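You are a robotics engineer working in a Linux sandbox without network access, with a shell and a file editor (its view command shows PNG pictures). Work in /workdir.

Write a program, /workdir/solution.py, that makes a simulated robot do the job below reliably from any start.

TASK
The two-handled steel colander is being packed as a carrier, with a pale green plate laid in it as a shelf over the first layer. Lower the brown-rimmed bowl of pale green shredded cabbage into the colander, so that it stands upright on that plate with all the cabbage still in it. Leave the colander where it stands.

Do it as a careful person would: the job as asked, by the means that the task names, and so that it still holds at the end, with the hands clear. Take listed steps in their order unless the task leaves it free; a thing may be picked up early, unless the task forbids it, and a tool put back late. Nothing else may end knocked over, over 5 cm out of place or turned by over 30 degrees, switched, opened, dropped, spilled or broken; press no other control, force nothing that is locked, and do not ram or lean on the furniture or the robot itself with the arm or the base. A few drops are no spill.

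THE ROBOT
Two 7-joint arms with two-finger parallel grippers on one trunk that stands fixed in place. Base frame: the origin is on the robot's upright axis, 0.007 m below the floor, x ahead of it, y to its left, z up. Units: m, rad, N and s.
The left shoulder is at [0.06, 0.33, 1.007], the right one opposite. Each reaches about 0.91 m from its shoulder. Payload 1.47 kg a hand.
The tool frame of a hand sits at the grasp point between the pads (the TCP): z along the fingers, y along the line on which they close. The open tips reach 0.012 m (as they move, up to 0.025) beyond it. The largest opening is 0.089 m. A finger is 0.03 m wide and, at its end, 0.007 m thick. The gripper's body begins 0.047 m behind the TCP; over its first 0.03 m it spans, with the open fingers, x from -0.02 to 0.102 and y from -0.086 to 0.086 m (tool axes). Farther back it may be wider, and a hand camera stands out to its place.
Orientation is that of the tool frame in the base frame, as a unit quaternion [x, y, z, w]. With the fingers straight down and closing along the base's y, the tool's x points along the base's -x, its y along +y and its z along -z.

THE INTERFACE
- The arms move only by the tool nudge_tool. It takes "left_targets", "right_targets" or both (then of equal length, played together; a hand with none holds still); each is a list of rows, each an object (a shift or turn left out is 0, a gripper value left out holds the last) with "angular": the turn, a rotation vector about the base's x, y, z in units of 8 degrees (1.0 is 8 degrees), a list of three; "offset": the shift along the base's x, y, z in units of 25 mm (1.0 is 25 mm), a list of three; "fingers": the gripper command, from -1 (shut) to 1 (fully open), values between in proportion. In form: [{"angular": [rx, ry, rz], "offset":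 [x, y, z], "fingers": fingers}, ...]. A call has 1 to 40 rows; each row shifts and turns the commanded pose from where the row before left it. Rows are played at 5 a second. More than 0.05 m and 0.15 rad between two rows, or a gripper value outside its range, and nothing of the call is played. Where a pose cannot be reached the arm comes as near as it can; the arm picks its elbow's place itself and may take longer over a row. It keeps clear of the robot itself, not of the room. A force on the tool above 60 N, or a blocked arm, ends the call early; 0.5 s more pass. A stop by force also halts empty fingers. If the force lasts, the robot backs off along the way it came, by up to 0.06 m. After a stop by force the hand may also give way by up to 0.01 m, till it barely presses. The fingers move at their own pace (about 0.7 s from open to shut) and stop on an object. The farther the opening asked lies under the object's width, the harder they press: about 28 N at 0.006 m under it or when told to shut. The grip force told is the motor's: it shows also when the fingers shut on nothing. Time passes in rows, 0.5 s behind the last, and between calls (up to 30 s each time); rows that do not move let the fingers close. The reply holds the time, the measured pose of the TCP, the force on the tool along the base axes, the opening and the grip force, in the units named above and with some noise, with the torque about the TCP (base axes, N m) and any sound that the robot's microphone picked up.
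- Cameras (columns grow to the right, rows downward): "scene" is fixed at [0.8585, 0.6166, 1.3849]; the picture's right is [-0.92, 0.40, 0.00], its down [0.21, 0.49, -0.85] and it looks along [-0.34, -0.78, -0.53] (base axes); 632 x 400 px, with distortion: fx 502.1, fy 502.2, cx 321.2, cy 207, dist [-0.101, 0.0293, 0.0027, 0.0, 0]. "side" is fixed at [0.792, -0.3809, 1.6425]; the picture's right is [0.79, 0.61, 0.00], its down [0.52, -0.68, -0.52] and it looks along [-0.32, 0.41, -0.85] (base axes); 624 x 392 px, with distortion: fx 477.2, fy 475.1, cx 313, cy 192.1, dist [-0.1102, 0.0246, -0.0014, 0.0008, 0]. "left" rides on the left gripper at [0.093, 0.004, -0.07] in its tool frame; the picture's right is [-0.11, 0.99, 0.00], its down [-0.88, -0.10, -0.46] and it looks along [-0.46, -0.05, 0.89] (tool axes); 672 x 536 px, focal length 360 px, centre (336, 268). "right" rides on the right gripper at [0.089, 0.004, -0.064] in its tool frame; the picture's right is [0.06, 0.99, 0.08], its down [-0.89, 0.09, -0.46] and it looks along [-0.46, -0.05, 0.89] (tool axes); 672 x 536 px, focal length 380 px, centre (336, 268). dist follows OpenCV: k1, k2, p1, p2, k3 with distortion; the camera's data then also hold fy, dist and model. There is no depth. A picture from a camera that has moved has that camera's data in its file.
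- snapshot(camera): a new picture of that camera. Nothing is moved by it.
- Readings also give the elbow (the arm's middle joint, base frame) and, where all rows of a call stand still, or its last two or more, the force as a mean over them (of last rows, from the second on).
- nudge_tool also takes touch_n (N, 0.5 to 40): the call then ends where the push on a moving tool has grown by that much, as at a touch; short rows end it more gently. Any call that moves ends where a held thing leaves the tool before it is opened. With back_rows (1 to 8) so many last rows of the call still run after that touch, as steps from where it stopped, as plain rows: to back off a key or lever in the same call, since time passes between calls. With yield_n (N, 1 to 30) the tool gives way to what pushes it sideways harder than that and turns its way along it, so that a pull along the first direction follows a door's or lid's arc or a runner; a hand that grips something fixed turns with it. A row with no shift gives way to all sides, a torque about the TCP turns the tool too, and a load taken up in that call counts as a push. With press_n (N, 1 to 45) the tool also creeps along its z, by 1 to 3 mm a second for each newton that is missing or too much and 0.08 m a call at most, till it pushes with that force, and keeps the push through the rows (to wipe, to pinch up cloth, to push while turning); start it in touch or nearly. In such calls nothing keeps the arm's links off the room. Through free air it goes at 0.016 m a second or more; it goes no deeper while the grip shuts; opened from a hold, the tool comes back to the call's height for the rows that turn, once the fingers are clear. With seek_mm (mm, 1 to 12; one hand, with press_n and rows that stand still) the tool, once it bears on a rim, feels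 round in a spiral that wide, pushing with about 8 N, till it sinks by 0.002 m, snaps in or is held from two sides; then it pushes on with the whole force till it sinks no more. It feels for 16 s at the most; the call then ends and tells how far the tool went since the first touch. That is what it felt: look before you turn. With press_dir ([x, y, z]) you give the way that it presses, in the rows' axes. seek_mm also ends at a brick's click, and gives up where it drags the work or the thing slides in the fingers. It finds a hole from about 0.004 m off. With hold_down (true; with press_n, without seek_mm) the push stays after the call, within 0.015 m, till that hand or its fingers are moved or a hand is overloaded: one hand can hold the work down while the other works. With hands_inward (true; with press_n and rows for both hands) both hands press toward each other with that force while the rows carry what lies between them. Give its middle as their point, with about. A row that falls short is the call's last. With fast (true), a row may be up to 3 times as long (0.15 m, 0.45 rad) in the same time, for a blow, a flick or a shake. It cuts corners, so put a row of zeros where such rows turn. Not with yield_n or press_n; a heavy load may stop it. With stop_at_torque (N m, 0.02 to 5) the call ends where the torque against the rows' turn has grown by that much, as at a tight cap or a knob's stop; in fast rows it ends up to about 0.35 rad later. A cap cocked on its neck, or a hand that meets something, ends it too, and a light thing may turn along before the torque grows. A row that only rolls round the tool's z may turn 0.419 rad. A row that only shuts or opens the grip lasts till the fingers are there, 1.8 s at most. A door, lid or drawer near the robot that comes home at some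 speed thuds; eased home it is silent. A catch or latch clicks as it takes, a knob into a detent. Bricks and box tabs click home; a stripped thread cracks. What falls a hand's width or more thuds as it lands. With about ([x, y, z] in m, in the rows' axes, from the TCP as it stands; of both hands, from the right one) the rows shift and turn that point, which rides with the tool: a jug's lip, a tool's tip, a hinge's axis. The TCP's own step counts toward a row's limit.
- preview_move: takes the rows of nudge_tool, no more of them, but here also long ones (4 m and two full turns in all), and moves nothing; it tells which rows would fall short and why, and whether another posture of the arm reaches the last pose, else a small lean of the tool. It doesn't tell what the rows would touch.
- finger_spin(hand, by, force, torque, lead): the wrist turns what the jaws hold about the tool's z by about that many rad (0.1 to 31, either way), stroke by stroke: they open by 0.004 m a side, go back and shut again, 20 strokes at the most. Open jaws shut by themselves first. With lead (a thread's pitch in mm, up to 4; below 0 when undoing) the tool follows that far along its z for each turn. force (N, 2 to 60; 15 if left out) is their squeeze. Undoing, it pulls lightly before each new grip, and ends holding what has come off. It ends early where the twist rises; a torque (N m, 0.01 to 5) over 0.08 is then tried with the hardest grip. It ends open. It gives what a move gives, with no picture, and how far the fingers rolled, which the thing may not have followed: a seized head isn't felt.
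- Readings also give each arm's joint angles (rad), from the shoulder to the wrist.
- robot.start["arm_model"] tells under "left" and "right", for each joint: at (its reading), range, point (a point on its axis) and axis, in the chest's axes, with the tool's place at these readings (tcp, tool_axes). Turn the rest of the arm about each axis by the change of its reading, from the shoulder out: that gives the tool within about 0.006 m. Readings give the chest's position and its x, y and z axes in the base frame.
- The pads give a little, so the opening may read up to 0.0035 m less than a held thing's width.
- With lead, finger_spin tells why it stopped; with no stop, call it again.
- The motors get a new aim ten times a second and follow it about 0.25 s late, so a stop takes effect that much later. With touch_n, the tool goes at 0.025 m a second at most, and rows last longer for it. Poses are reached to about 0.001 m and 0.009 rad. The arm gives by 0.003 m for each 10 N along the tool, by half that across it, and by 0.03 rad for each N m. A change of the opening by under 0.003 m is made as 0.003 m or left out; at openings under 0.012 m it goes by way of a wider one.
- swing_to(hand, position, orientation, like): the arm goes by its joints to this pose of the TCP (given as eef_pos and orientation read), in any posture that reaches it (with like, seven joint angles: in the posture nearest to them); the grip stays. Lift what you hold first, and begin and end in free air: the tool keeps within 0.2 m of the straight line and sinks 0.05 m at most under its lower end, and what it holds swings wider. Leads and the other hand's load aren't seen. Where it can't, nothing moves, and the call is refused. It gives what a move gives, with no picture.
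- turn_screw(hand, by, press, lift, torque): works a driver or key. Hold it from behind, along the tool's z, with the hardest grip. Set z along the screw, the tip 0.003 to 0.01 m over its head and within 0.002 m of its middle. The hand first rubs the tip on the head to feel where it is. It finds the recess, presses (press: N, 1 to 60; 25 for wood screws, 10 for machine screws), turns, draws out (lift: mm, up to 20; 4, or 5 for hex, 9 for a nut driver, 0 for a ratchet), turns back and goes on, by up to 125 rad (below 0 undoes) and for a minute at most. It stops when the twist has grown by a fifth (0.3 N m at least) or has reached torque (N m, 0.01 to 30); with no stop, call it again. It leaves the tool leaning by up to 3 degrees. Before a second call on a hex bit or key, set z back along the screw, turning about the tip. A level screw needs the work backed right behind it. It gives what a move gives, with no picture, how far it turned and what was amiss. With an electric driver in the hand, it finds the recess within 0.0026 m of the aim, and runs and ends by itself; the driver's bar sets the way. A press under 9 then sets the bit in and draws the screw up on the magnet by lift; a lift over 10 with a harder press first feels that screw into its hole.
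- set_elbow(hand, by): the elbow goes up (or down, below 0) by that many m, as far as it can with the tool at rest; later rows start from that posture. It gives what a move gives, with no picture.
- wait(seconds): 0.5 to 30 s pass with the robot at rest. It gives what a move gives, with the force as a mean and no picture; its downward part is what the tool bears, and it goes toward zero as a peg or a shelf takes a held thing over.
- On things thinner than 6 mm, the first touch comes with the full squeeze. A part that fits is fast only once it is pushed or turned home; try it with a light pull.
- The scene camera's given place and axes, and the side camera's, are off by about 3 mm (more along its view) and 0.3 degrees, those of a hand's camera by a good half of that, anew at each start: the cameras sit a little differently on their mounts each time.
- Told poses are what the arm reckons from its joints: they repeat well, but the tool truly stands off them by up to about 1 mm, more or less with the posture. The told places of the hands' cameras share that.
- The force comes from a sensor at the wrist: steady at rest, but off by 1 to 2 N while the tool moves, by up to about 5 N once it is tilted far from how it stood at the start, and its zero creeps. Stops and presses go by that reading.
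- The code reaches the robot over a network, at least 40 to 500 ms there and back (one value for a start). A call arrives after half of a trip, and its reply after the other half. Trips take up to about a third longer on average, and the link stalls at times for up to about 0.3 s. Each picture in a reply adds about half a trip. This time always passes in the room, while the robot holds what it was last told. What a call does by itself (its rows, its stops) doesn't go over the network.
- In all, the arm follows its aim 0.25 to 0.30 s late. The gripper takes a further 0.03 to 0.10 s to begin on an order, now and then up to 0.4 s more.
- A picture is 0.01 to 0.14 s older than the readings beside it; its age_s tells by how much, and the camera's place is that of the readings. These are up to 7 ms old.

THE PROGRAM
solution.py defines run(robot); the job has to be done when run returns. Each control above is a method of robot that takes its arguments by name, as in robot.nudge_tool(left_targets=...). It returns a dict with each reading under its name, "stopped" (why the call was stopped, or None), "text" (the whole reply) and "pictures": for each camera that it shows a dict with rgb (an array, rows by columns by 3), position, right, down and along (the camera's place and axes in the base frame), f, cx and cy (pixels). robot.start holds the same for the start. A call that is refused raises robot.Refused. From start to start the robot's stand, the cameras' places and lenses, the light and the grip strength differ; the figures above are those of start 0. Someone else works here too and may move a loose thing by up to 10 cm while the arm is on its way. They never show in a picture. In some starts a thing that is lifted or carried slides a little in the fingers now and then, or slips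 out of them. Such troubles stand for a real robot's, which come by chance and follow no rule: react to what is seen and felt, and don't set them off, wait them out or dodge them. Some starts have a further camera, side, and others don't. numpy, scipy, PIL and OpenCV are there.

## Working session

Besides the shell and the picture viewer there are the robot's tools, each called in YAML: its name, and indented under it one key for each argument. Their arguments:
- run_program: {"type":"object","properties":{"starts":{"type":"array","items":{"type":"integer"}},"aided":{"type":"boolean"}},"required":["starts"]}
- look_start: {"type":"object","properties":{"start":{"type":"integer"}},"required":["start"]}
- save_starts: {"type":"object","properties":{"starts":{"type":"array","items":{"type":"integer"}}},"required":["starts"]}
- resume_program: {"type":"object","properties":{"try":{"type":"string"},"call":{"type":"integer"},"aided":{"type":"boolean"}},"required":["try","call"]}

Start 0 reads:
clock: 0.0
left_eef_pos: [0.4333, 0.1626, 1.0643]
left_orientation: [0.0, 1.0, 0.0, 0.0]
left_ft_force: [0.0, 0.0, 0.0]
left_moment: [0.0, 0.0, 0.0]
left_finger_gap: 0.0888
left_gripper_force: 0.1
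left_joint angles: [0.894, -0.262, -0.412, 2.009, -0.106, 1.374, -2.625]
left_elbow: [0.0582, 0.3659, 1.3019]
right_eef_pos: [0.3502, -0.1752, 1.0975]
right_orientation: [-0.001, 1.0, 0.0, 0.0]
right_ft_force: [0.0, 0.0, 0.0]
right_moment: [0.0, 0.0, 0.0]
right_finger_gap: 0.0888
right_gripper_force: 0.1
right_joint angles: [1.065, -0.559, -0.41, 2.128, -0.213, 1.534, -2.423]
right_elbow: [0.0231, -0.44, 1.2809]
chest position: [0.0002, -0.0, 1.0071]
chest axes: [[1.0, 0.0, 0.0], [0.0, 1.0, 0.0], [0.0, 0.0, 1.0]]
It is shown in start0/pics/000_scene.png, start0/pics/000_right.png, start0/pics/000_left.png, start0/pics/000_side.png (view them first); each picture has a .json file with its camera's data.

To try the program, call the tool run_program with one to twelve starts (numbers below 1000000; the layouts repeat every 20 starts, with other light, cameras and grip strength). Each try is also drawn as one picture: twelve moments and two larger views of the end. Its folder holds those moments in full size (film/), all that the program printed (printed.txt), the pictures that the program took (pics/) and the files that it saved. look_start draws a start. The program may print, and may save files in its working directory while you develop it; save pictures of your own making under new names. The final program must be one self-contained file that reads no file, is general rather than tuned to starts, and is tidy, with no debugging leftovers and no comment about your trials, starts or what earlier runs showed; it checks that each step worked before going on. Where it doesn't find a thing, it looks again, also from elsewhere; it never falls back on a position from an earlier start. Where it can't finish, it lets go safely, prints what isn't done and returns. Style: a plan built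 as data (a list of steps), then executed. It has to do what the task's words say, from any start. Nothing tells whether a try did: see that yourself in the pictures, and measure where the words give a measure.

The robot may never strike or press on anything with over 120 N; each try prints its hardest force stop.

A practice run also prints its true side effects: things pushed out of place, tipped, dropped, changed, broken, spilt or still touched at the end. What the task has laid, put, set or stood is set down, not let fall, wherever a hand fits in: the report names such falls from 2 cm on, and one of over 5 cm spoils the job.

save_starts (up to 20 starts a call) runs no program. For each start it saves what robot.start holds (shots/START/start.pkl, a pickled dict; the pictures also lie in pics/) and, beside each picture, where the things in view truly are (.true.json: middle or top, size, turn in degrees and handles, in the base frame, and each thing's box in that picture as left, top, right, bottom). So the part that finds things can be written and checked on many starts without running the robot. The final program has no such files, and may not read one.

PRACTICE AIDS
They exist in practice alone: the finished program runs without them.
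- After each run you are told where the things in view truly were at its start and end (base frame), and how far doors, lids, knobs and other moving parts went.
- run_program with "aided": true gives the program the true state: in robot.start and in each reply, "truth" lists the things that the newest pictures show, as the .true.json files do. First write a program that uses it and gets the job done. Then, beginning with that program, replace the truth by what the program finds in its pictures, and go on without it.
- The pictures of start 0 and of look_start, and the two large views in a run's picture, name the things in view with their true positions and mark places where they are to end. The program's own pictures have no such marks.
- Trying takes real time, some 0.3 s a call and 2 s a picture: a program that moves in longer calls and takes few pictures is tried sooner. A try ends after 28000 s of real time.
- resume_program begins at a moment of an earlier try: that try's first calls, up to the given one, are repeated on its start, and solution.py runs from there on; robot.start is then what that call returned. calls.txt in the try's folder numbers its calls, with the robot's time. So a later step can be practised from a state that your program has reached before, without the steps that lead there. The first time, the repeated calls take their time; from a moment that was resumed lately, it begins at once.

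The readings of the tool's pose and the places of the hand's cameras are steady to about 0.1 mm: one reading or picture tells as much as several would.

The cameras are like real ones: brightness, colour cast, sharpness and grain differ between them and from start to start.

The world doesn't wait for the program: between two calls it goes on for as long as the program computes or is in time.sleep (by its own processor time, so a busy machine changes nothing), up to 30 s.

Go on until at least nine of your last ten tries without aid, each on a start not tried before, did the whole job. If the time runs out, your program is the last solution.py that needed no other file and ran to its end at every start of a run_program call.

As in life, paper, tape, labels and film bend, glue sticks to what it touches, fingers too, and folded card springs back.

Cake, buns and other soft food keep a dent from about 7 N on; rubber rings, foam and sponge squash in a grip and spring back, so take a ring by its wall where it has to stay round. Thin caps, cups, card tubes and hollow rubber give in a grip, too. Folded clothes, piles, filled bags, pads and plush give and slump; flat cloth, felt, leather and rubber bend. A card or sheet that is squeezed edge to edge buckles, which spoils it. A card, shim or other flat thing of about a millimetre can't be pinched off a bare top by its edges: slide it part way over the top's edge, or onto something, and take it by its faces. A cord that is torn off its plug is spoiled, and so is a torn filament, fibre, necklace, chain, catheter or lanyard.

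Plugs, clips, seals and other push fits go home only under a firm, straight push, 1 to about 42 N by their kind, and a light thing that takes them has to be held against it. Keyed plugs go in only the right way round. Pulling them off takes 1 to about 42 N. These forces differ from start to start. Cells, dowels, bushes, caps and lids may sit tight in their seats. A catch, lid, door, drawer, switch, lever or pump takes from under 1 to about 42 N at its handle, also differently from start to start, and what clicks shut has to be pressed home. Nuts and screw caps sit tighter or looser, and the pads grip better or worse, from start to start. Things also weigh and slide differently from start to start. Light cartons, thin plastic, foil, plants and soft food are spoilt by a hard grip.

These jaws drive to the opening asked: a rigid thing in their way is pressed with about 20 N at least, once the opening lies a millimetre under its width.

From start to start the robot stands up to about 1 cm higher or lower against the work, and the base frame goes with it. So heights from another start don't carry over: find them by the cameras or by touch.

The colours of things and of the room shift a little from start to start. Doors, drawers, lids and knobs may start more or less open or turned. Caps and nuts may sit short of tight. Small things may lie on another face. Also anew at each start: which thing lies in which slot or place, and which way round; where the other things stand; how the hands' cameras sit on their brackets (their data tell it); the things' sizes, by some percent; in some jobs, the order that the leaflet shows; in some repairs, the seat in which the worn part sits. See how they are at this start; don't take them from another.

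```bash
cd /workdir; ls -laR . | head -50; for f in start0/pics/*.json; do echo $f; cat $f; echo; done; nproc; free -g; python3 -c "import cv2, scipy, numpy; print(cv2.__version__, scipy.__version__, numpy.__version__)"; pip list 2>/dev/null
```

```text
.:
total 16
drwxr-xr-x  4 agent agent 4096 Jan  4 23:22 .
drwxr-xr-x 22 root  root  4096 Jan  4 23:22 ..
drwxr-xr-x  2 agent agent 4096 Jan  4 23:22 pics
drwxr-xr-x  3 agent agent 4096 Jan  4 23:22 start0

./pics:
total 8
drwxr-xr-x 2 agent agent 4096 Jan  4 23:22 .
drwxr-xr-x 4 agent agent 4096 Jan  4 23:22 ..

./start0:
total 12
drwxr-xr-x 3 agent agent 4096 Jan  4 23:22 .
drwxr-xr-x 4 agent agent 4096 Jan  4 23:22 ..
drwxr-xr-x 2 agent agent 4096 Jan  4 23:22 pics

./start0/pics:
total 1880
drwxr-xr-x 2 agent agent   4096 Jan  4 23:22 .
drwxr-xr-x 3 agent agent   4096 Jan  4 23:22 ..
-rw-r--r-- 1 agent agent    199 Jan  1  1970 000_left.json
-rw-r--r-- 1 agent agent 553964 Jan  1  1970 000_left.png
-rw-r--r-- 1 agent agent    200 Jan  1  1970 000_right.json
-rw-r--r-- 1 agent agent 526248 Jan  1  1970 000_right.png
-rw-r--r-- 1 agent agent    271 Jan  1  1970 000_scene.json
-rw-r--r-- 1 agent agent 421284 Jan  1  1970 000_scene.png
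-rw-r--r-- 1 agent agent    275 Jan  1  1970 000_side.json
-rw-r--r-- 1 agent agent 392562 Jan  1  1970 000_side.png
start0/pics/000_left.json
{"position": [0.3421, 0.1673, 1.1342], "right": [0.1126, 0.9936, 0.0027], "down": [0.8825, -0.1012, 0.4594], "along": [0.4567, -0.0493, -0.8882], "f": 359.7, "cx": 336.0, "cy": 268.0, "age_s": 0.037}
start0/pics/000_right.json
{"position": [0.2614, -0.1726, 1.1624], "right": [-0.0583, 0.9949, -0.0825], "down": [0.886, 0.0896, 0.4549], "along": [0.4599, -0.0465, -0.8867], "f": 379.6, "cx": 336.0, "cy": 268.0, "age_s": 0.033}
start0/pics/000_scene.json
{"position": [0.8585, 0.6166, 1.3849], "right": [-0.9183, 0.3958, 0.0], "down": [0.2103, 0.4879, -0.8472], "along": [-0.3353, -0.778, -0.5313], "f": 502.1, "cx": 321.2, "cy": 207.0, "fy": 502.2, "dist": [-0.101, 0.0293, 0.0027, 0.0, 0], "model": "radial", "age_s": 0.069}
start0/pics/000_side.json
{"position": [0.792, -0.3809, 1.6425], "right": [0.7923, 0.6102, 0.0], "down": [0.5205, -0.6758, -0.5219], "along": [-0.3184, 0.4135, -0.853], "f": 477.2, "cx": 313.0, "cy": 192.1, "fy": 475.1, "dist": [-0.1102, 0.0246, -0.0014, 0.0008, 0], "model": "radial", "age_s": 0.106}
2
               total        used        free      shared  buff/cache   available
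Mem:               3           0           3           0           0           3
Swap:              0           0           0
4.12.0 1.16.1 2.3.5
```

View /workdir/start0/pics/000_scene.png

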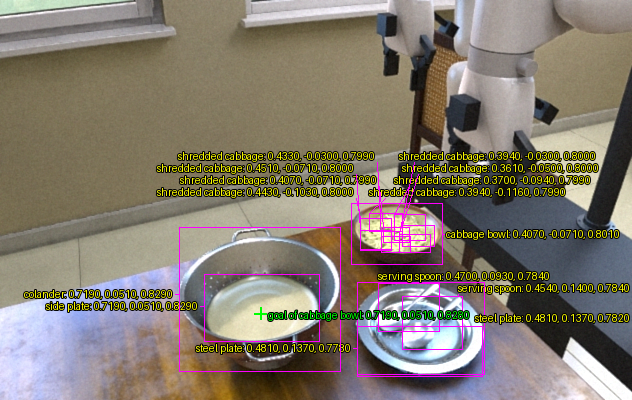

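View /workdir/start0/pics/000_right.png

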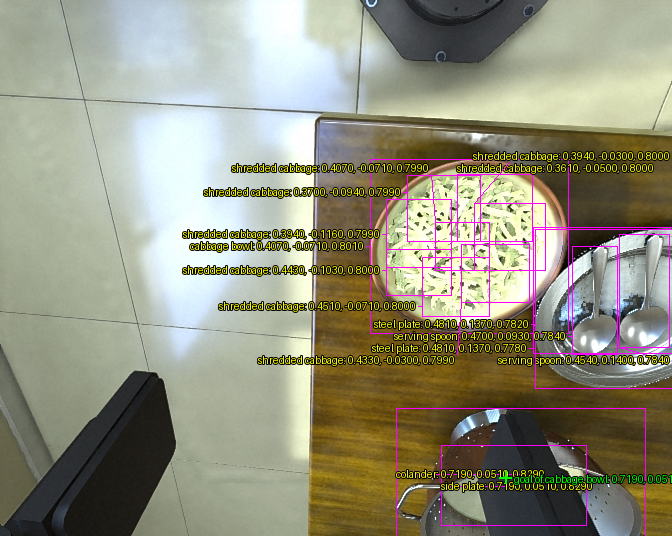

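View /workdir/start0/pics/000_left.png

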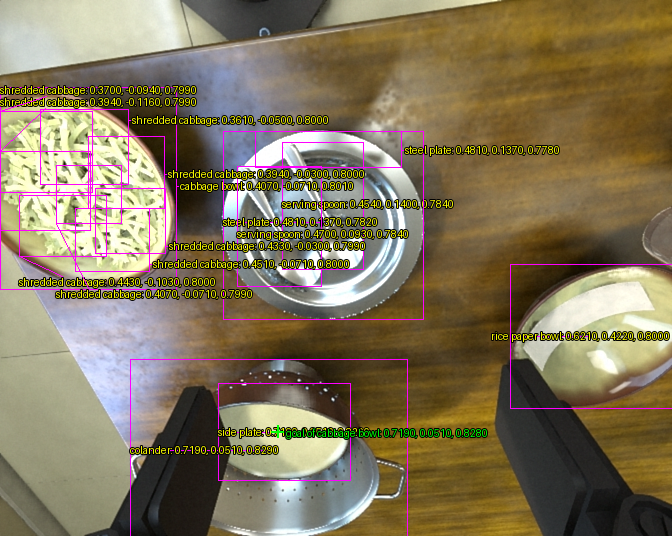

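View /workdir/start0/pics/000_side.png

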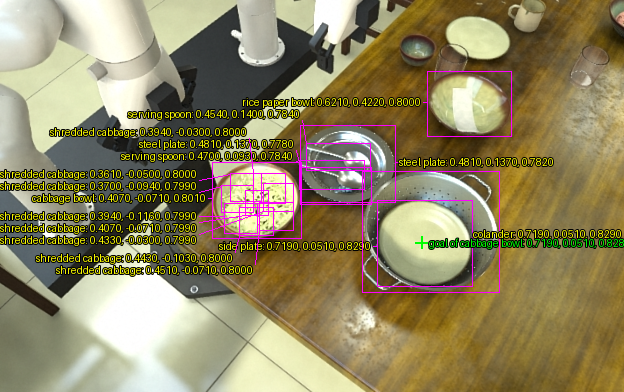

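save_starts:
  starts: [0,1,2,3,4,5,6,7,8,9,10,11,12,13,14,15,16,17,18,19]

```text
shots/0: start.pkl, pics/000_scene.true.json, pics/000_right.true.json, pics/000_left.true.json, pics/000_side.true.json
shots/1: start.pkl, pics/000_scene.true.json, pics/000_right.true.json, pics/000_left.true.json, pics/000_side.true.json
shots/2: start.pkl, pics/000_scene.true.json, pics/000_right.true.json, pics/000_left.true.json, pics/000_side.true.json
shots/3: start.pkl, pics/000_scene.true.json, pics/000_right.true.json, pics/000_left.true.json, pics/000_side.true.json
shots/4: start.pkl, pics/000_scene.true.json, pics/000_right.true.json, pics/000_left.true.json, pics/000_side.true.json
shots/5: start.pkl, pics/000_scene.true.json, pics/000_right.true.json, pics/000_left.true.json, pics/000_side.true.json
shots/6: start.pkl, pics/000_scene.true.json, pics/000_right.true.json, pics/000_left.true.json, pics/000_side.true.json
shots/7: start.pkl, pics/000_scene.true.json, pics/000_right.true.json, pics/000_left.true.json, pics/000_side.true.json
shots/8: start.pkl, pics/000_scene.true.json, pics/000_right.true.json, pics/000_left.true.json, pics/000_side.true.json
shots/9: start.pkl, pics/000_scene.true.json, pics/000_right.true.json, pics/000_left.true.json, pics/000_side.true.json
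shots/10: start.pkl, pics/000_scene.true.json, pics/000_right.true.json, pics/000_left.true.json, pics/000_side.true.json
shots/11: start.pkl, pics/000_scene.true.json, pics/000_right.true.json, pics/000_left.true.json, pics/000_side.true.json
shots/12: start.pkl, pics/000_scene.true.json, pics/000_right.true.json, pics/000_left.true.json, pics/000_side.true.json
shots/13: start.pkl, pics/000_scene.true.json, pics/000_right.true.json, pics/000_left.true.json, pics/000_side.true.json
shots/14: start.pkl, pics/000_scene.true.json, pics/000_right.true.json, pics/000_left.true.json, pics/000_side.true.json
shots/15: start.pkl, pics/000_scene.true.json, pics/000_right.true.json, pics/000_left.true.json, pics/000_side.true.json
shots/16: start.pkl, pics/000_scene.true.json, pics/000_right.true.json, pics/000_left.true.json, pics/000_side.true.json
shots/17: start.pkl, pics/000_scene.true.json, pics/000_right.true.json, pics/000_left.true.json, pics/000_side.true.json
shots/18: start.pkl, pics/000_scene.true.json, pics/000_right.true.json, pics/000_left.true.json, pics/000_side.true.json
shots/19: start.pkl, pics/000_scene.true.json, pics/000_right.true.json, pics/000_left.true.json, pics/000_side.true.json
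```

```bash
cd /workdir; ls shots/0 shots/0/pics; cat shots/0/pics/000_side.true.json; python3 -c "
import pickle
s=pickle.load(open('shots/0/start.pkl','rb'))
for k,v in s.items():
    if k!='pictures': print(k,repr(v))
for k,v in s['pictures'].items(): print(k,{a:(b if a!='rgb' else b.shape) for a,b in v.items()})
"
```

```text
shots/0:
pics
start.pkl

shots/0/pics:
000_left.json
000_left.png
000_left.true.json
000_right.json
000_right.png
000_right.true.json
000_scene.json
000_scene.png
000_scene.true.json
000_side.json
000_side.png
000_side.true.json
{"time_s": 0.0, "things": [{"name": "cabbage bowl", "centre": [0.407, -0.071, 0.801], "size": [0.176, 0.176, 0.067], "yaw": 106.0, "tilt": 0, "foot_top_z": [0.767, 0.834], "box": [212, 162, 301, 238]}, {"name": "side plate", "centre": [0.719, 0.051, 0.829], "size": [0.179, 0.179, 0.019], "yaw": -46.0, "tilt": 0, "foot_top_z": [0.819, 0.838], "box": [377, 200, 472, 286]}, {"name": "serving spoon", "centre": [0.454, 0.14, 0.784], "size": [0.147, 0.047, 0.011], "yaw": 19.0, "tilt": 5, "foot_top_z": [0.773, 0.796], "box": [306, 143, 370, 170]}, {"name": "steel plate", "centre": [0.481, 0.137, 0.782], "size": [0.206, 0.206, 0.022], "yaw": 61.0, "tilt": 0, "foot_top_z": [0.771, 0.793], "box": [300, 125, 395, 202]}, {"name": "serving spoon", "centre": [0.47, 0.093, 0.784], "size": [0.147, 0.047, 0.011], "yaw": 18.0, "tilt": 5, "foot_top_z": [0.772, 0.797], "box": [299, 160, 364, 189]}, {"name": "steel plate", "centre": [0.481, 0.137, 0.778], "size": [0.206, 0.206, 0.022], "yaw": 61.0, "tilt": 0, "foot_top_z": [0.767, 0.789], "box": [300, 167, 371, 204]}, {"name": "shredded cabbage", "centre": [0.394, -0.116, 0.799], "size": [0.051, 0.05, 0.046], "yaw": 106.0, "tilt": 3, "foot_top_z": [0.774, 0.824], "box": [224, 203, 257, 233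]}, {"name": "shredded cabbage", "centre": [0.37, -0.094, 0.799], "size": [0.054, 0.048, 0.046], "yaw": 106.0, "tilt": 3, "foot_top_z": [0.775, 0.824], "box": [221, 185, 253, 212]}, {"name": "shredded cabbage", "centre": [0.443, -0.103, 0.8], "size": [0.051, 0.05, 0.046], "yaw": 107.0, "tilt": 1, "foot_top_z": [0.776, 0.824], "box": [239, 207, 273, 235]}, {"name": "shredded cabbage", "centre": [0.361, -0.05, 0.8], "size": [0.053, 0.054, 0.046], "yaw": 106.0, "tilt": 0, "foot_top_z": [0.776, 0.824], "box": [230, 173, 261, 201]}, {"name": "shredded cabbage", "centre": [0.407, -0.071, 0.799], "size": [0.037, 0.039, 0.045], "yaw": 106.0, "tilt": 0, "foot_top_z": [0.777, 0.822], "box": [245, 190, 268, 215]}, {"name": "shredded cabbage", "centre": [0.451, -0.071, 0.8], "size": [0.054, 0.048, 0.046], "yaw": 107.0, "tilt": 1, "foot_top_z": [0.776, 0.824], "box": [259, 202, 293, 230]}, {"name": "shredded cabbage", "centre": [0.394, -0.03, 0.8], "size": [0.045, 0.055, 0.046], "yaw": 106.0, "tilt": 2, "foot_top_z": [0.776, 0.824], "box": [253, 173, 285, 203]}, {"name": "shredded cabbage", "centre": [0.433, -0.03, 0.799], "size": [0.053, 0.052, 0.046], "yaw": 106.0, "tilt": 3, "foot_top_z": [0.774, 0.824], "box": [263, 183, 293, 211]}, {"name": "colander", "centre": [0.719, 0.051, 0.829], "size": [0.3, 0.236, 0.125], "yaw": 79.0, "tilt": 0, "foot_top_z": [0.767, 0.892], "handles": [[0.747, 0.196, 0.888], [0.692, -0.094, 0.888]], "box": [362, 171, 499, 292]}, {"name": "rice paper bowl", "centre": [0.621, 0.422, 0.8], "size": [0.192, 0.192, 0.065], "yaw": 91.0, "tilt": 0, "foot_top_z": [0.767, 0.832], "box": [427, 71, 511, 136]}]}stopped None
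text 'clock: 0.0\nleft_eef_pos: [0.4333, 0.1626, 1.0643]\nleft_orientation: [0.0, 1.0, 0.0, 0.0]\nleft_ft_force: [0.0, 0.0, 0.0]\nleft_moment: [0.0, 0.0, 0.0]\nleft_finger_gap: 0.0888\nleft_gripper_force: 0.1\nleft_joint angles: [0.894, -0.262, -0.412, 2.009, -0.106, 1.374, -2.625]\nleft_elbow: [0.0582, 0.3659, 1.3019]\nright_eef_pos: [0.3502, -0.1752, 1.0975]\nright_orientation: [-0.001, 1.0, 0.0, 0.0]\nright_ft_force: [0.0, 0.0, 0.0]\nright_moment: [0.0, 0.0, 0.0]\nright_finger_gap: 0.0888\nright_gripper_force: 0.1\nright_joint angles: [1.065, -0.559, -0.41, 2.128, -0.213, 1.534, -2.423]\nright_elbow: [0.0231, -0.44, 1.2809]\nchest position: [0.0002, -0.0, 1.0071]\nchest axes: [[1.0, 0.0, 0.0], [0.0, 1.0, 0.0], [0.0, 0.0, 1.0]]'
clock 0.0
left_eef_pos [0.4333, 0.1626, 1.0643]
left_orientation [0.0, 1.0, 0.0, 0.0]
left_ft_force [0.0, 0.0, 0.0]
left_moment [0.0, 0.0, 0.0]
left_finger_gap 0.0888
left_gripper_force 0.1
left_joint angles [0.894, -0.262, -0.412, 2.009, -0.106, 1.374, -2.625]
left_elbow [0.0582, 0.3659, 1.3019]
right_eef_pos [0.3502, -0.1752, 1.0975]
right_orientation [-0.001, 1.0, 0.0, 0.0]
right_ft_force [0.0, 0.0, 0.0]
right_moment [0.0, 0.0, 0.0]
right_finger_gap 0.0888
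right_gripper_force 0.1
right_joint angles [1.065, -0.559, -0.41, 2.128, -0.213, 1.534, -2.423]
right_elbow [0.0231, -0.44, 1.2809]
chest position [0.0002, -0.0, 1.0071]
chest axes [[1.0, 0.0, 0.0], [0.0, 1.0, 0.0], [0.0, 0.0, 1.0]]
arm_model {'left': {'at': [0.89396, -0.2618, -0.4112, 2.00975, -0.10612, 1.37392, -2.62532], 'range': [[-3.05433, 3.05433], [-2.02458, 2.05949], [-3.05433, 3.05433], [-0.05236, 3.15905], [-3.05433, 3.05433], [-1.65806, 3.10669], [-3.05433, 3.05433]], 'point': [[0.06, 0.33, 0.0], [0.06, 0.33, 0.0], [0.0125, 0.3891, 0.283], [0.058, 0.366, 0.2955], [0.3673, 0.2, 0.304], [0.3673, 0.2, 0.304], [0.4334, 0.1625, 0.207]], 'axis': [[0.0, 0.0, -1.0], [0.7795, 0.6264, 0.0], [0.1621, -0.2018, -0.9659], [0.4727, 0.8752, -0.1035], [-0.853, 0.4838, 0.1957], [0.4934, 0.8698, 0.0004], [-0.0001, -0.0004, 1.0]], 'slides': [False, False, False, False, False, False, False], 'tcp': [0.4334, 0.1626, 0.0572], 'tool_axes': [[-1.0, -0.0002, -0.0001], [-0.0002, 1.0, 0.0004], [0.0001, 0.0004, -1.0]]}, 'right': {'at': [1.06535, -0.55851, -0.4098, 2.12825, -0.21345, 1.53449, -2.42269], 'range': [[-3.05433, 3.05433], [-2.02458, 2.05949], [-3.05433, 3.05433], [-0.05236, 3.15905], [-3.05433, 3.05433], [-1.65806, 3.10669], [-3.05433, 3.05433]], 'point': [[0.06, -0.33, 0.0], [0.06, -0.33, 0.0], [-0.0152, -0.4659, 0.2485], [0.0229, -0.4403, 0.274], [0.293, -0.225, 0.3373], [0.293, -0.225, 0.3373], [0.3502, -0.1749, 0.2403]], 'axis': [[0.0, 0.0, 1.0], [-0.875, 0.4842, 0.0], [-0.2566, -0.4637, 0.848], [-0.639, 0.7397, 0.2111], [0.7511, 0.6592, -0.0362], [-0.6596, 0.7516, -0.0006], [0.0005, -0.0004, -1.0]], 'slides': [False, False, False, False, False, False, False], 'tcp': [0.3503, -0.175, 0.0905], 'tool_axes': [[-1.0, -0.0014, -0.0005], [-0.0014, 1.0, -0.0004], [0.0005, -0.0004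, -1.0]]}}
scene {'position': array([0.8585, 0.6166, 1.3849]), 'right': array([-0.9183,  0.3958,  0.    ]), 'down': array([ 0.2103,  0.4879, -0.8472]), 'along': array([-0.3353, -0.778 , -0.5313]), 'f': 502.1, 'cx': 321.2, 'cy': 207.0, 'fy': 502.2, 'dist': array([-0.101 ,  0.0293,  0.0027,  0.    ,  0.    ]), 'model': 'radial', 'age_s': 0.069, 'rgb': (400, 632, 3)}
right {'position': array([ 0.2614, -0.1726,  1.1624]), 'right': array([-0.0583,  0.9949, -0.0825]), 'down': array([0.886 , 0.0896, 0.4549]), 'along': array([ 0.4599, -0.0465, -0.8867]), 'f': 379.6, 'cx': 336.0, 'cy': 268.0, 'age_s': 0.033, 'rgb': (536, 672, 3)}
left {'position': array([0.3421, 0.1673, 1.1342]), 'right': array([0.1126, 0.9936, 0.0027]), 'down': array([ 0.8825, -0.1012,  0.4594]), 'along': array([ 0.4567, -0.0493, -0.8882]), 'f': 359.7, 'cx': 336.0, 'cy': 268.0, 'age_s': 0.037, 'rgb': (536, 672, 3)}
side {'position': array([ 0.792 , -0.3809,  1.6425]), 'right': array([0.7923, 0.6102, 0.    ]), 'down': array([ 0.5205, -0.6758, -0.5219]), 'along': array([-0.3184,  0.4135, -0.853 ]), 'f': 477.2, 'cx': 313.0, 'cy': 192.1, 'fy': 475.1, 'dist': array([-0.1102,  0.0246, -0.0014,  0.0008,  0.    ]), 'model': 'radial', 'age_s': 0.106, 'rgb': (392, 624, 3)}
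```

```bash
cd /workdir; mkdir -p dev; cat > dev/common.py <<'E'
import pickle, json, glob, numpy as np
def load(s):
    st=pickle.load(open(f'/workdir/shots/{s}/start.pkl','rb'))
    th={}
    for f in glob.glob(f'/workdir/shots/{s}/pics/*.true.json'):
        for t in json.load(open(f))['things']:
            th[(t['name'],tuple(t['centre']))]=t
    T={}
    for (n,c),t in th.items(): T.setdefault(n,[]).append(t)
    return st,T
E
cd dev; python3 -c "
from common import *
import cv2
for s in range(20):
    st,T=load(s)
    print(s, list(st['pictures']), st['left_eef_pos'], st['right_eef_pos'], st['pictures']['scene']['position'],st['pictures']['side']['position'])
    for n in T:
        if n in('shredded cabbage','serving spoon'):continue
        t=T[n][0]; print('    ',n,t['centre'],t['size'],t['yaw'],t['tilt'],t['foot_top_z'])
for cam in ['scene','side','left','right']:
  for h in range(2):
    ims=[]
    for s in range(h*10,h*10+10):
        st,T=load(s)
        im=cv2.resize(st['pictures'][cam]['rgb'],(480,304) if cam in('scene','side') else (480,382),interpolation=cv2.INTER_AREA)
        cv2.putText(im,str(s),(5,25),0,0.9,(255,0,0),2)
        ims.append(im)
    ims+= [ims[0]*0]*2
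    cv2.imwrite(f'm_{cam}{h}.png',np.vstack([np.hstack(ims[i:i+4]) for i in range(0,12,4)])[...,::-1])
"
```

```text
0 ['scene', 'right', 'left', 'side'] [0.4333, 0.1626, 1.0643] [0.3502, -0.1752, 1.0975] [0.8585 0.6166 1.3849] [ 0.792  -0.3809  1.6425]
     cabbage bowl [0.407, -0.071, 0.801] [0.176, 0.176, 0.067] 106.0 0 [0.767, 0.834]
     side plate [0.719, 0.051, 0.829] [0.179, 0.179, 0.019] -46.0 0 [0.819, 0.838]
     steel plate [0.481, 0.137, 0.782] [0.206, 0.206, 0.022] 61.0 0 [0.771, 0.793]
     colander [0.719, 0.051, 0.829] [0.3, 0.236, 0.125] 79.0 0 [0.767, 0.892]
     rice paper bowl [0.621, 0.422, 0.8] [0.192, 0.192, 0.065] 91.0 0 [0.767, 0.832]
1 ['scene', 'right', 'left', 'side'] [0.4679, 0.178, 1.0566] [0.4144, -0.2063, 1.0322] [1.0696 0.3691 1.4117] [ 0.3699 -0.6816  1.4124]
     cabbage bowl [0.409, -0.074, 0.784] [0.176, 0.176, 0.067] 96.0 0 [0.75, 0.818]
     side plate [0.717, 0.061, 0.812] [0.179, 0.179, 0.019] 49.0 0 [0.802, 0.822]
     steel plate [0.478, 0.142, 0.766] [0.212, 0.212, 0.022] 38.0 0 [0.755, 0.777]
     colander [0.715, 0.065, 0.813] [0.3, 0.236, 0.125] 99.0 0 [0.75, 0.875]
     rice paper bowl [0.607, 0.426, 0.783] [0.192, 0.192, 0.066] 93.0 0 [0.75, 0.816]
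2 ['scene', 'right', 'left', 'side'] [0.4099, 0.215, 1.0986] [0.3649, -0.1417, 1.0832] [0.9022 0.3569 1.5788] [ 0.6477 -0.4683  1.5788]
     cabbage bowl [0.433, -0.056, 0.8] [0.176, 0.176, 0.067] 76.0 0 [0.766, 0.833]
     side plate [0.727, 0.072, 0.828] [0.179, 0.179, 0.019] 93.0 0 [0.818, 0.837]
     steel plate [0.482, 0.16, 0.781] [0.202, 0.202, 0.021] 131.0 0 [0.771, 0.792]
     rice paper bowl [0.607, 0.438, 0.799] [0.193, 0.193, 0.066] 94.0 0 [0.766, 0.832]
     rice bowl [0.409, 0.517, 0.793] [0.098, 0.098, 0.054] 53.0 0 [0.766, 0.82]
3 ['scene', 'right', 'left', 'side'] [0.4345, 0.158, 1.0579] [0.4386, -0.1492, 1.0294] [ 0.2661 -0.619   1.4326] [1.2369 0.1541 1.7646]
     cabbage bowl [0.334, -0.028, 0.785] [0.176, 0.176, 0.067] 87.0 0 [0.751, 0.818]
     side plate [0.629, 0.072, 0.813] [0.179, 0.179, 0.019] 25.0 0 [0.803, 0.822]
     steel plate [0.4, 0.187, 0.768] [0.228, 0.228, 0.024] 134.0 0 [0.756, 0.78]
     colander [0.624, 0.077, 0.814] [0.3, 0.236, 0.125] 78.0 0 [0.751, 0.876]
     rice paper bowl [0.538, 0.458, 0.783] [0.183, 0.183, 0.064] 91.0 0 [0.751, 0.815]
4 ['scene', 'right', 'left', 'side'] [0.3562, 0.1613, 1.0971] [0.3523, -0.1708, 1.1129] [ 0.5207 -0.6472  1.4554] [1.2735 0.4338 1.6654]
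     cabbage bowl [0.382, -0.074, 0.803] [0.176, 0.176, 0.067] 111.0 0 [0.769, 0.837]
     side plate [0.67, 0.072, 0.831] [0.179, 0.179, 0.019] -159.0 0 [0.821, 0.841]
     steel plate [0.427, 0.137, 0.784] [0.202, 0.202, 0.021] 42.0 0 [0.774, 0.795]
     colander [0.666, 0.068, 0.832] [0.3, 0.236, 0.125] 92.0 0 [0.769, 0.894]
     rice paper bowl [0.547, 0.42, 0.802] [0.189, 0.189, 0.065] 95.0 0 [0.769, 0.834]
5 ['scene', 'right', 'left', 'side'] [0.411, 0.2127, 1.0868] [0.4124, -0.2098, 1.0266] [1.1158 0.1538 1.8744] [0.7498 0.5328 1.4796]
     cabbage bowl [0.306, -0.052, 0.785] [0.176, 0.176, 0.067] 74.0 0 [0.751, 0.818]
     side plate [0.63, 0.059, 0.813] [0.179, 0.179, 0.019] 136.0 0 [0.803, 0.822]
     steel plate [0.387, 0.165, 0.767] [0.21, 0.21, 0.022] 117.0 0 [0.756, 0.778]
     colander [0.63, 0.055, 0.813] [0.3, 0.236, 0.125] 80.0 0 [0.751, 0.876]
     rice paper bowl [0.555, 0.426, 0.783] [0.189, 0.189, 0.063] 86.0 0 [0.751, 0.814]
6 ['scene', 'right', 'left', 'side'] [0.4061, 0.2219, 1.034] [0.4383, -0.1489, 1.0259] [0.9249 0.0999 1.5835] [ 1.3702 -0.2396  2.1578]
     cabbage bowl [0.312, 0.001, 0.79] [0.176, 0.176, 0.067] 101.0 0 [0.756, 0.823]
     side plate [0.619, 0.129, 0.818] [0.179, 0.179, 0.019] -150.0 0 [0.808, 0.827]
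     steel plate [0.379, 0.212, 0.771] [0.202, 0.202, 0.021] 101.0 0 [0.76, 0.781]
     colander [0.619, 0.129, 0.818] [0.3, 0.236, 0.125] 85.0 0 [0.756, 0.881]
     rice paper bowl [0.505, 0.489, 0.788] [0.193, 0.193, 0.065] 93.0 0 [0.756, 0.821]
7 ['scene', 'right', 'left', 'side'] [0.3999, 0.2331, 1.1039] [0.4457, -0.1253, 1.022] [ 0.7702 -0.9111  1.5354] [ 1.0354 -0.0099  1.5434]
     cabbage bowl [0.4, -0.025, 0.797] [0.176, 0.176, 0.067] 84.0 0 [0.764, 0.831]
     side plate [0.721, 0.064, 0.825] [0.179, 0.179, 0.019] 174.0 0 [0.816, 0.835]
     steel plate [0.483, 0.172, 0.779] [0.213, 0.213, 0.022] 57.0 0 [0.768, 0.79]
     colander [0.72, 0.059, 0.826] [0.3, 0.236, 0.125] 89.0 0 [0.764, 0.889]
8 ['scene', 'right', 'left', 'side'] [0.4307, 0.1685, 1.0743] [0.4683, -0.1997, 1.0663] [ 0.9799 -0.5787  1.88  ] [ 1.2314 -0.1277  1.4148]
     cabbage bowl [0.503, 0.071, 0.798] [0.176, 0.176, 0.067] 63.0 0 [0.765, 0.832]
     side plate [0.818, -0.063, 0.826] [0.179, 0.179, 0.019] -136.0 0 [0.817, 0.836]
     steel plate [0.694, 0.174, 0.78] [0.207, 0.207, 0.022] 18.0 0 [0.769, 0.791]
9 ['scene', 'right', 'left', 'side'] [0.4407, 0.1421, 1.0655] [0.5422, -0.2929, 1.0036] [1.4878 0.0649 1.6552] [0.7288 0.5578 1.4519]
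     cabbage bowl [0.479, -0.08, 0.788] [0.176, 0.176, 0.067] 79.0 0 [0.754, 0.821]
     side plate [0.788, 0.056, 0.816] [0.179, 0.179, 0.019] 112.0 0 [0.806, 0.825]
     steel plate [0.536, 0.119, 0.769] [0.201, 0.201, 0.021] 112.0 0 [0.758, 0.779]
     colander [0.783, 0.052, 0.816] [0.3, 0.236, 0.125] 104.0 0 [0.754, 0.879]
10 ['scene', 'right', 'left', 'side'] [0.3695, 0.1303, 1.1109] [0.3696, -0.13, 1.0923] [ 0.7325 -0.4865  1.5746] [0.6906 0.6611 1.4489]
     cabbage bowl [0.388, -0.05, 0.802] [0.176, 0.176, 0.067] 83.0 0 [0.768, 0.835]
     side plate [0.695, 0.081, 0.83] [0.179, 0.179, 0.019] -140.0 0 [0.82, 0.839]
     steel plate [0.454, 0.169, 0.784] [0.218, 0.218, 0.023] 129.0 0 [0.773, 0.796]
     colander [0.695, 0.081, 0.831] [0.3, 0.236, 0.125] 82.0 0 [0.768, 0.893]
11 ['scene', 'right', 'left', 'side'] [0.3464, 0.1805, 1.1135] [0.4271, -0.1773, 1.0219] [ 0.6486 -0.6841  1.3626] [0.8259 0.6261 1.4559]
     cabbage bowl [0.543, -0.079, 0.798] [0.176, 0.176, 0.067] 87.0 0 [0.764, 0.832]
     side plate [0.826, 0.085, 0.826] [0.179, 0.179, 0.019] -96.0 0 [0.816, 0.835]
     steel plate [0.579, 0.143, 0.78] [0.216, 0.216, 0.023] 109.0 0 [0.769, 0.792]
12 ['scene', 'right', 'left', 'side'] [0.4406, 0.6793, 0.9943] [0.406, -0.2218, 1.1017] [ 0.97   -0.5842  1.4925] [ 1.3127 -0.0911  1.6668]
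     cabbage bowl [0.723, 0.146, 0.8] [0.176, 0.176, 0.067] -8.0 0 [0.767, 0.834]
     side plate [0.81, -0.155, 0.828] [0.179, 0.179, 0.019] -71.0 0 [0.819, 0.838]
13 ['scene', 'right', 'left', 'side'] [0.4341, 0.1581, 1.0617] [0.4337, -0.1618, 1.0423] [0.8653 0.5425 1.4312] [1.4161 0.1478 1.632 ]
     cabbage bowl [0.384, -0.069, 0.794] [0.176, 0.176, 0.067] 110.0 0 [0.76, 0.827]
     side plate [0.684, 0.066, 0.822] [0.179, 0.179, 0.019] -59.0 0 [0.812, 0.831]
     steel plate [0.442, 0.16, 0.776] [0.217, 0.217, 0.023] 82.0 0 [0.765, 0.787]
     colander [0.684, 0.066, 0.823] [0.3, 0.236, 0.125] 101.0 0 [0.76, 0.885]
     rice paper bowl [0.567, 0.437, 0.794] [0.189, 0.189, 0.067] 94.0 0 [0.76, 0.827]
14 ['scene', 'right', 'left', 'side'] [0.4485, 0.1148, 1.0194] [0.3456, -0.1846, 1.1185] [ 0.9611 -0.6441  1.8181] [1.3289 0.2697 1.6346]
     cabbage bowl [0.331, -0.111, 0.795] [0.176, 0.176, 0.067] 76.0 0 [0.761, 0.828]
     side plate [0.653, -0.024, 0.822] [0.179, 0.179, 0.019] 65.0 0 [0.813, 0.832]
     steel plate [0.414, 0.087, 0.776] [0.207, 0.207, 0.022] 59.0 0 [0.765, 0.787]
     colander [0.655, -0.03, 0.823] [0.3, 0.236, 0.125] 70.0 0 [0.761, 0.886]
     rice paper bowl [0.588, 0.35, 0.793] [0.191, 0.191, 0.064] 86.0 0 [0.761, 0.825]
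15 ['scene', 'right', 'left', 'side'] [0.4139, 0.2078, 1.0301] [0.4046, -0.2258, 1.0932] [ 0.8305 -0.5525  1.4984] [0.7634 0.5752 1.4984]
     cabbage bowl [0.476, -0.078, 0.787] [0.176, 0.176, 0.067] 86.0 0 [0.753, 0.82]
     side plate [0.782, 0.069, 0.815] [0.179, 0.179, 0.019] -113.0 0 [0.805, 0.824]
     steel plate [0.543, 0.147, 0.769] [0.22, 0.22, 0.023] 83.0 0 [0.758, 0.781]
     rice bowl [0.485, 0.503, 0.78] [0.099, 0.099, 0.054] 123.0 0 [0.753, 0.807]
     rice paper bowl [0.676, 0.427, 0.786] [0.192, 0.192, 0.066] 92.0 0 [0.753, 0.82]
16 ['scene', 'right', 'left', 'side'] [0.3769, 0.1049, 1.1171] [0.489, -0.342, 1.0478] [0.934  0.1659 1.4982] [1.4426 0.4396 1.9772]
     cabbage bowl [0.326, -0.118, 0.795] [0.176, 0.176, 0.067] 103.0 0 [0.762, 0.829]
     side plate [0.639, 0.004, 0.823] [0.179, 0.179, 0.019] 4.0 0 [0.814, 0.833]
     steel plate [0.398, 0.107, 0.778] [0.219, 0.219, 0.023] 109.0 0 [0.766, 0.789]
     colander [0.639, 0.004, 0.824] [0.3, 0.236, 0.125] 100.0 0 [0.762, 0.887]
17 ['scene', 'right', 'left', 'side'] [0.3658, 0.1425, 1.118] [0.4126, -0.2097, 1.043] [0.9873 0.2722 1.5402] [ 0.9619 -0.3532  1.5402]
     cabbage bowl [0.435, -0.083, 0.802] [0.176, 0.176, 0.067] 98.0 0 [0.768, 0.836]
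     side plate [0.725, 0.08, 0.83] [0.179, 0.179, 0.019] -1.0 0 [0.82, 0.84]
     steel plate [0.484, 0.151, 0.783] [0.197, 0.197, 0.021] 63.0 0 [0.773, 0.793]
18 ['scene', 'right', 'left', 'side'] [0.4372, 0.1518, 1.0258] [0.3579, -0.161, 1.1186] [1.1797 0.0098 1.8415] [ 0.6645 -0.5417  1.5408]
     cabbage bowl [0.341, -0.098, 0.8] [0.176, 0.176, 0.067] 75.0 0 [0.766, 0.833]
     side plate [0.644, 0.013, 0.828] [0.179, 0.179, 0.019] -14.0 0 [0.818, 0.837]
     steel plate [0.407, 0.12, 0.782] [0.215, 0.215, 0.023] 59.0 0 [0.771, 0.793]
     colander [0.647, 0.014, 0.829] [0.3, 0.236, 0.125] 101.0 0 [0.766, 0.891]
     rice paper bowl [0.562, 0.381, 0.799] [0.185, 0.185, 0.066] 88.0 0 [0.766, 0.832]
19 ['scene', 'right', 'left', 'side'] [0.4404, 0.1424, 1.0675] [0.4246, -0.1842, 1.057] [ 0.7666 -0.4602  1.5899] [0.6844 0.4868 1.5899]
     cabbage bowl [0.45, -0.08, 0.789] [0.176, 0.176, 0.067] 81.0 0 [0.755, 0.822]
     side plate [0.735, 0.066, 0.817] [0.179, 0.179, 0.019] -29.0 0 [0.807, 0.826]
     steel plate [0.492, 0.136, 0.77] [0.209, 0.209, 0.022] 105.0 0 [0.759, 0.781]
     colander [0.729, 0.066, 0.817] [0.3, 0.236, 0.125] 112.0 0 [0.755, 0.88]
     rice paper bowl [0.618, 0.423, 0.788] [0.186, 0.186, 0.066] 95.0 0 [0.755, 0.821]
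```

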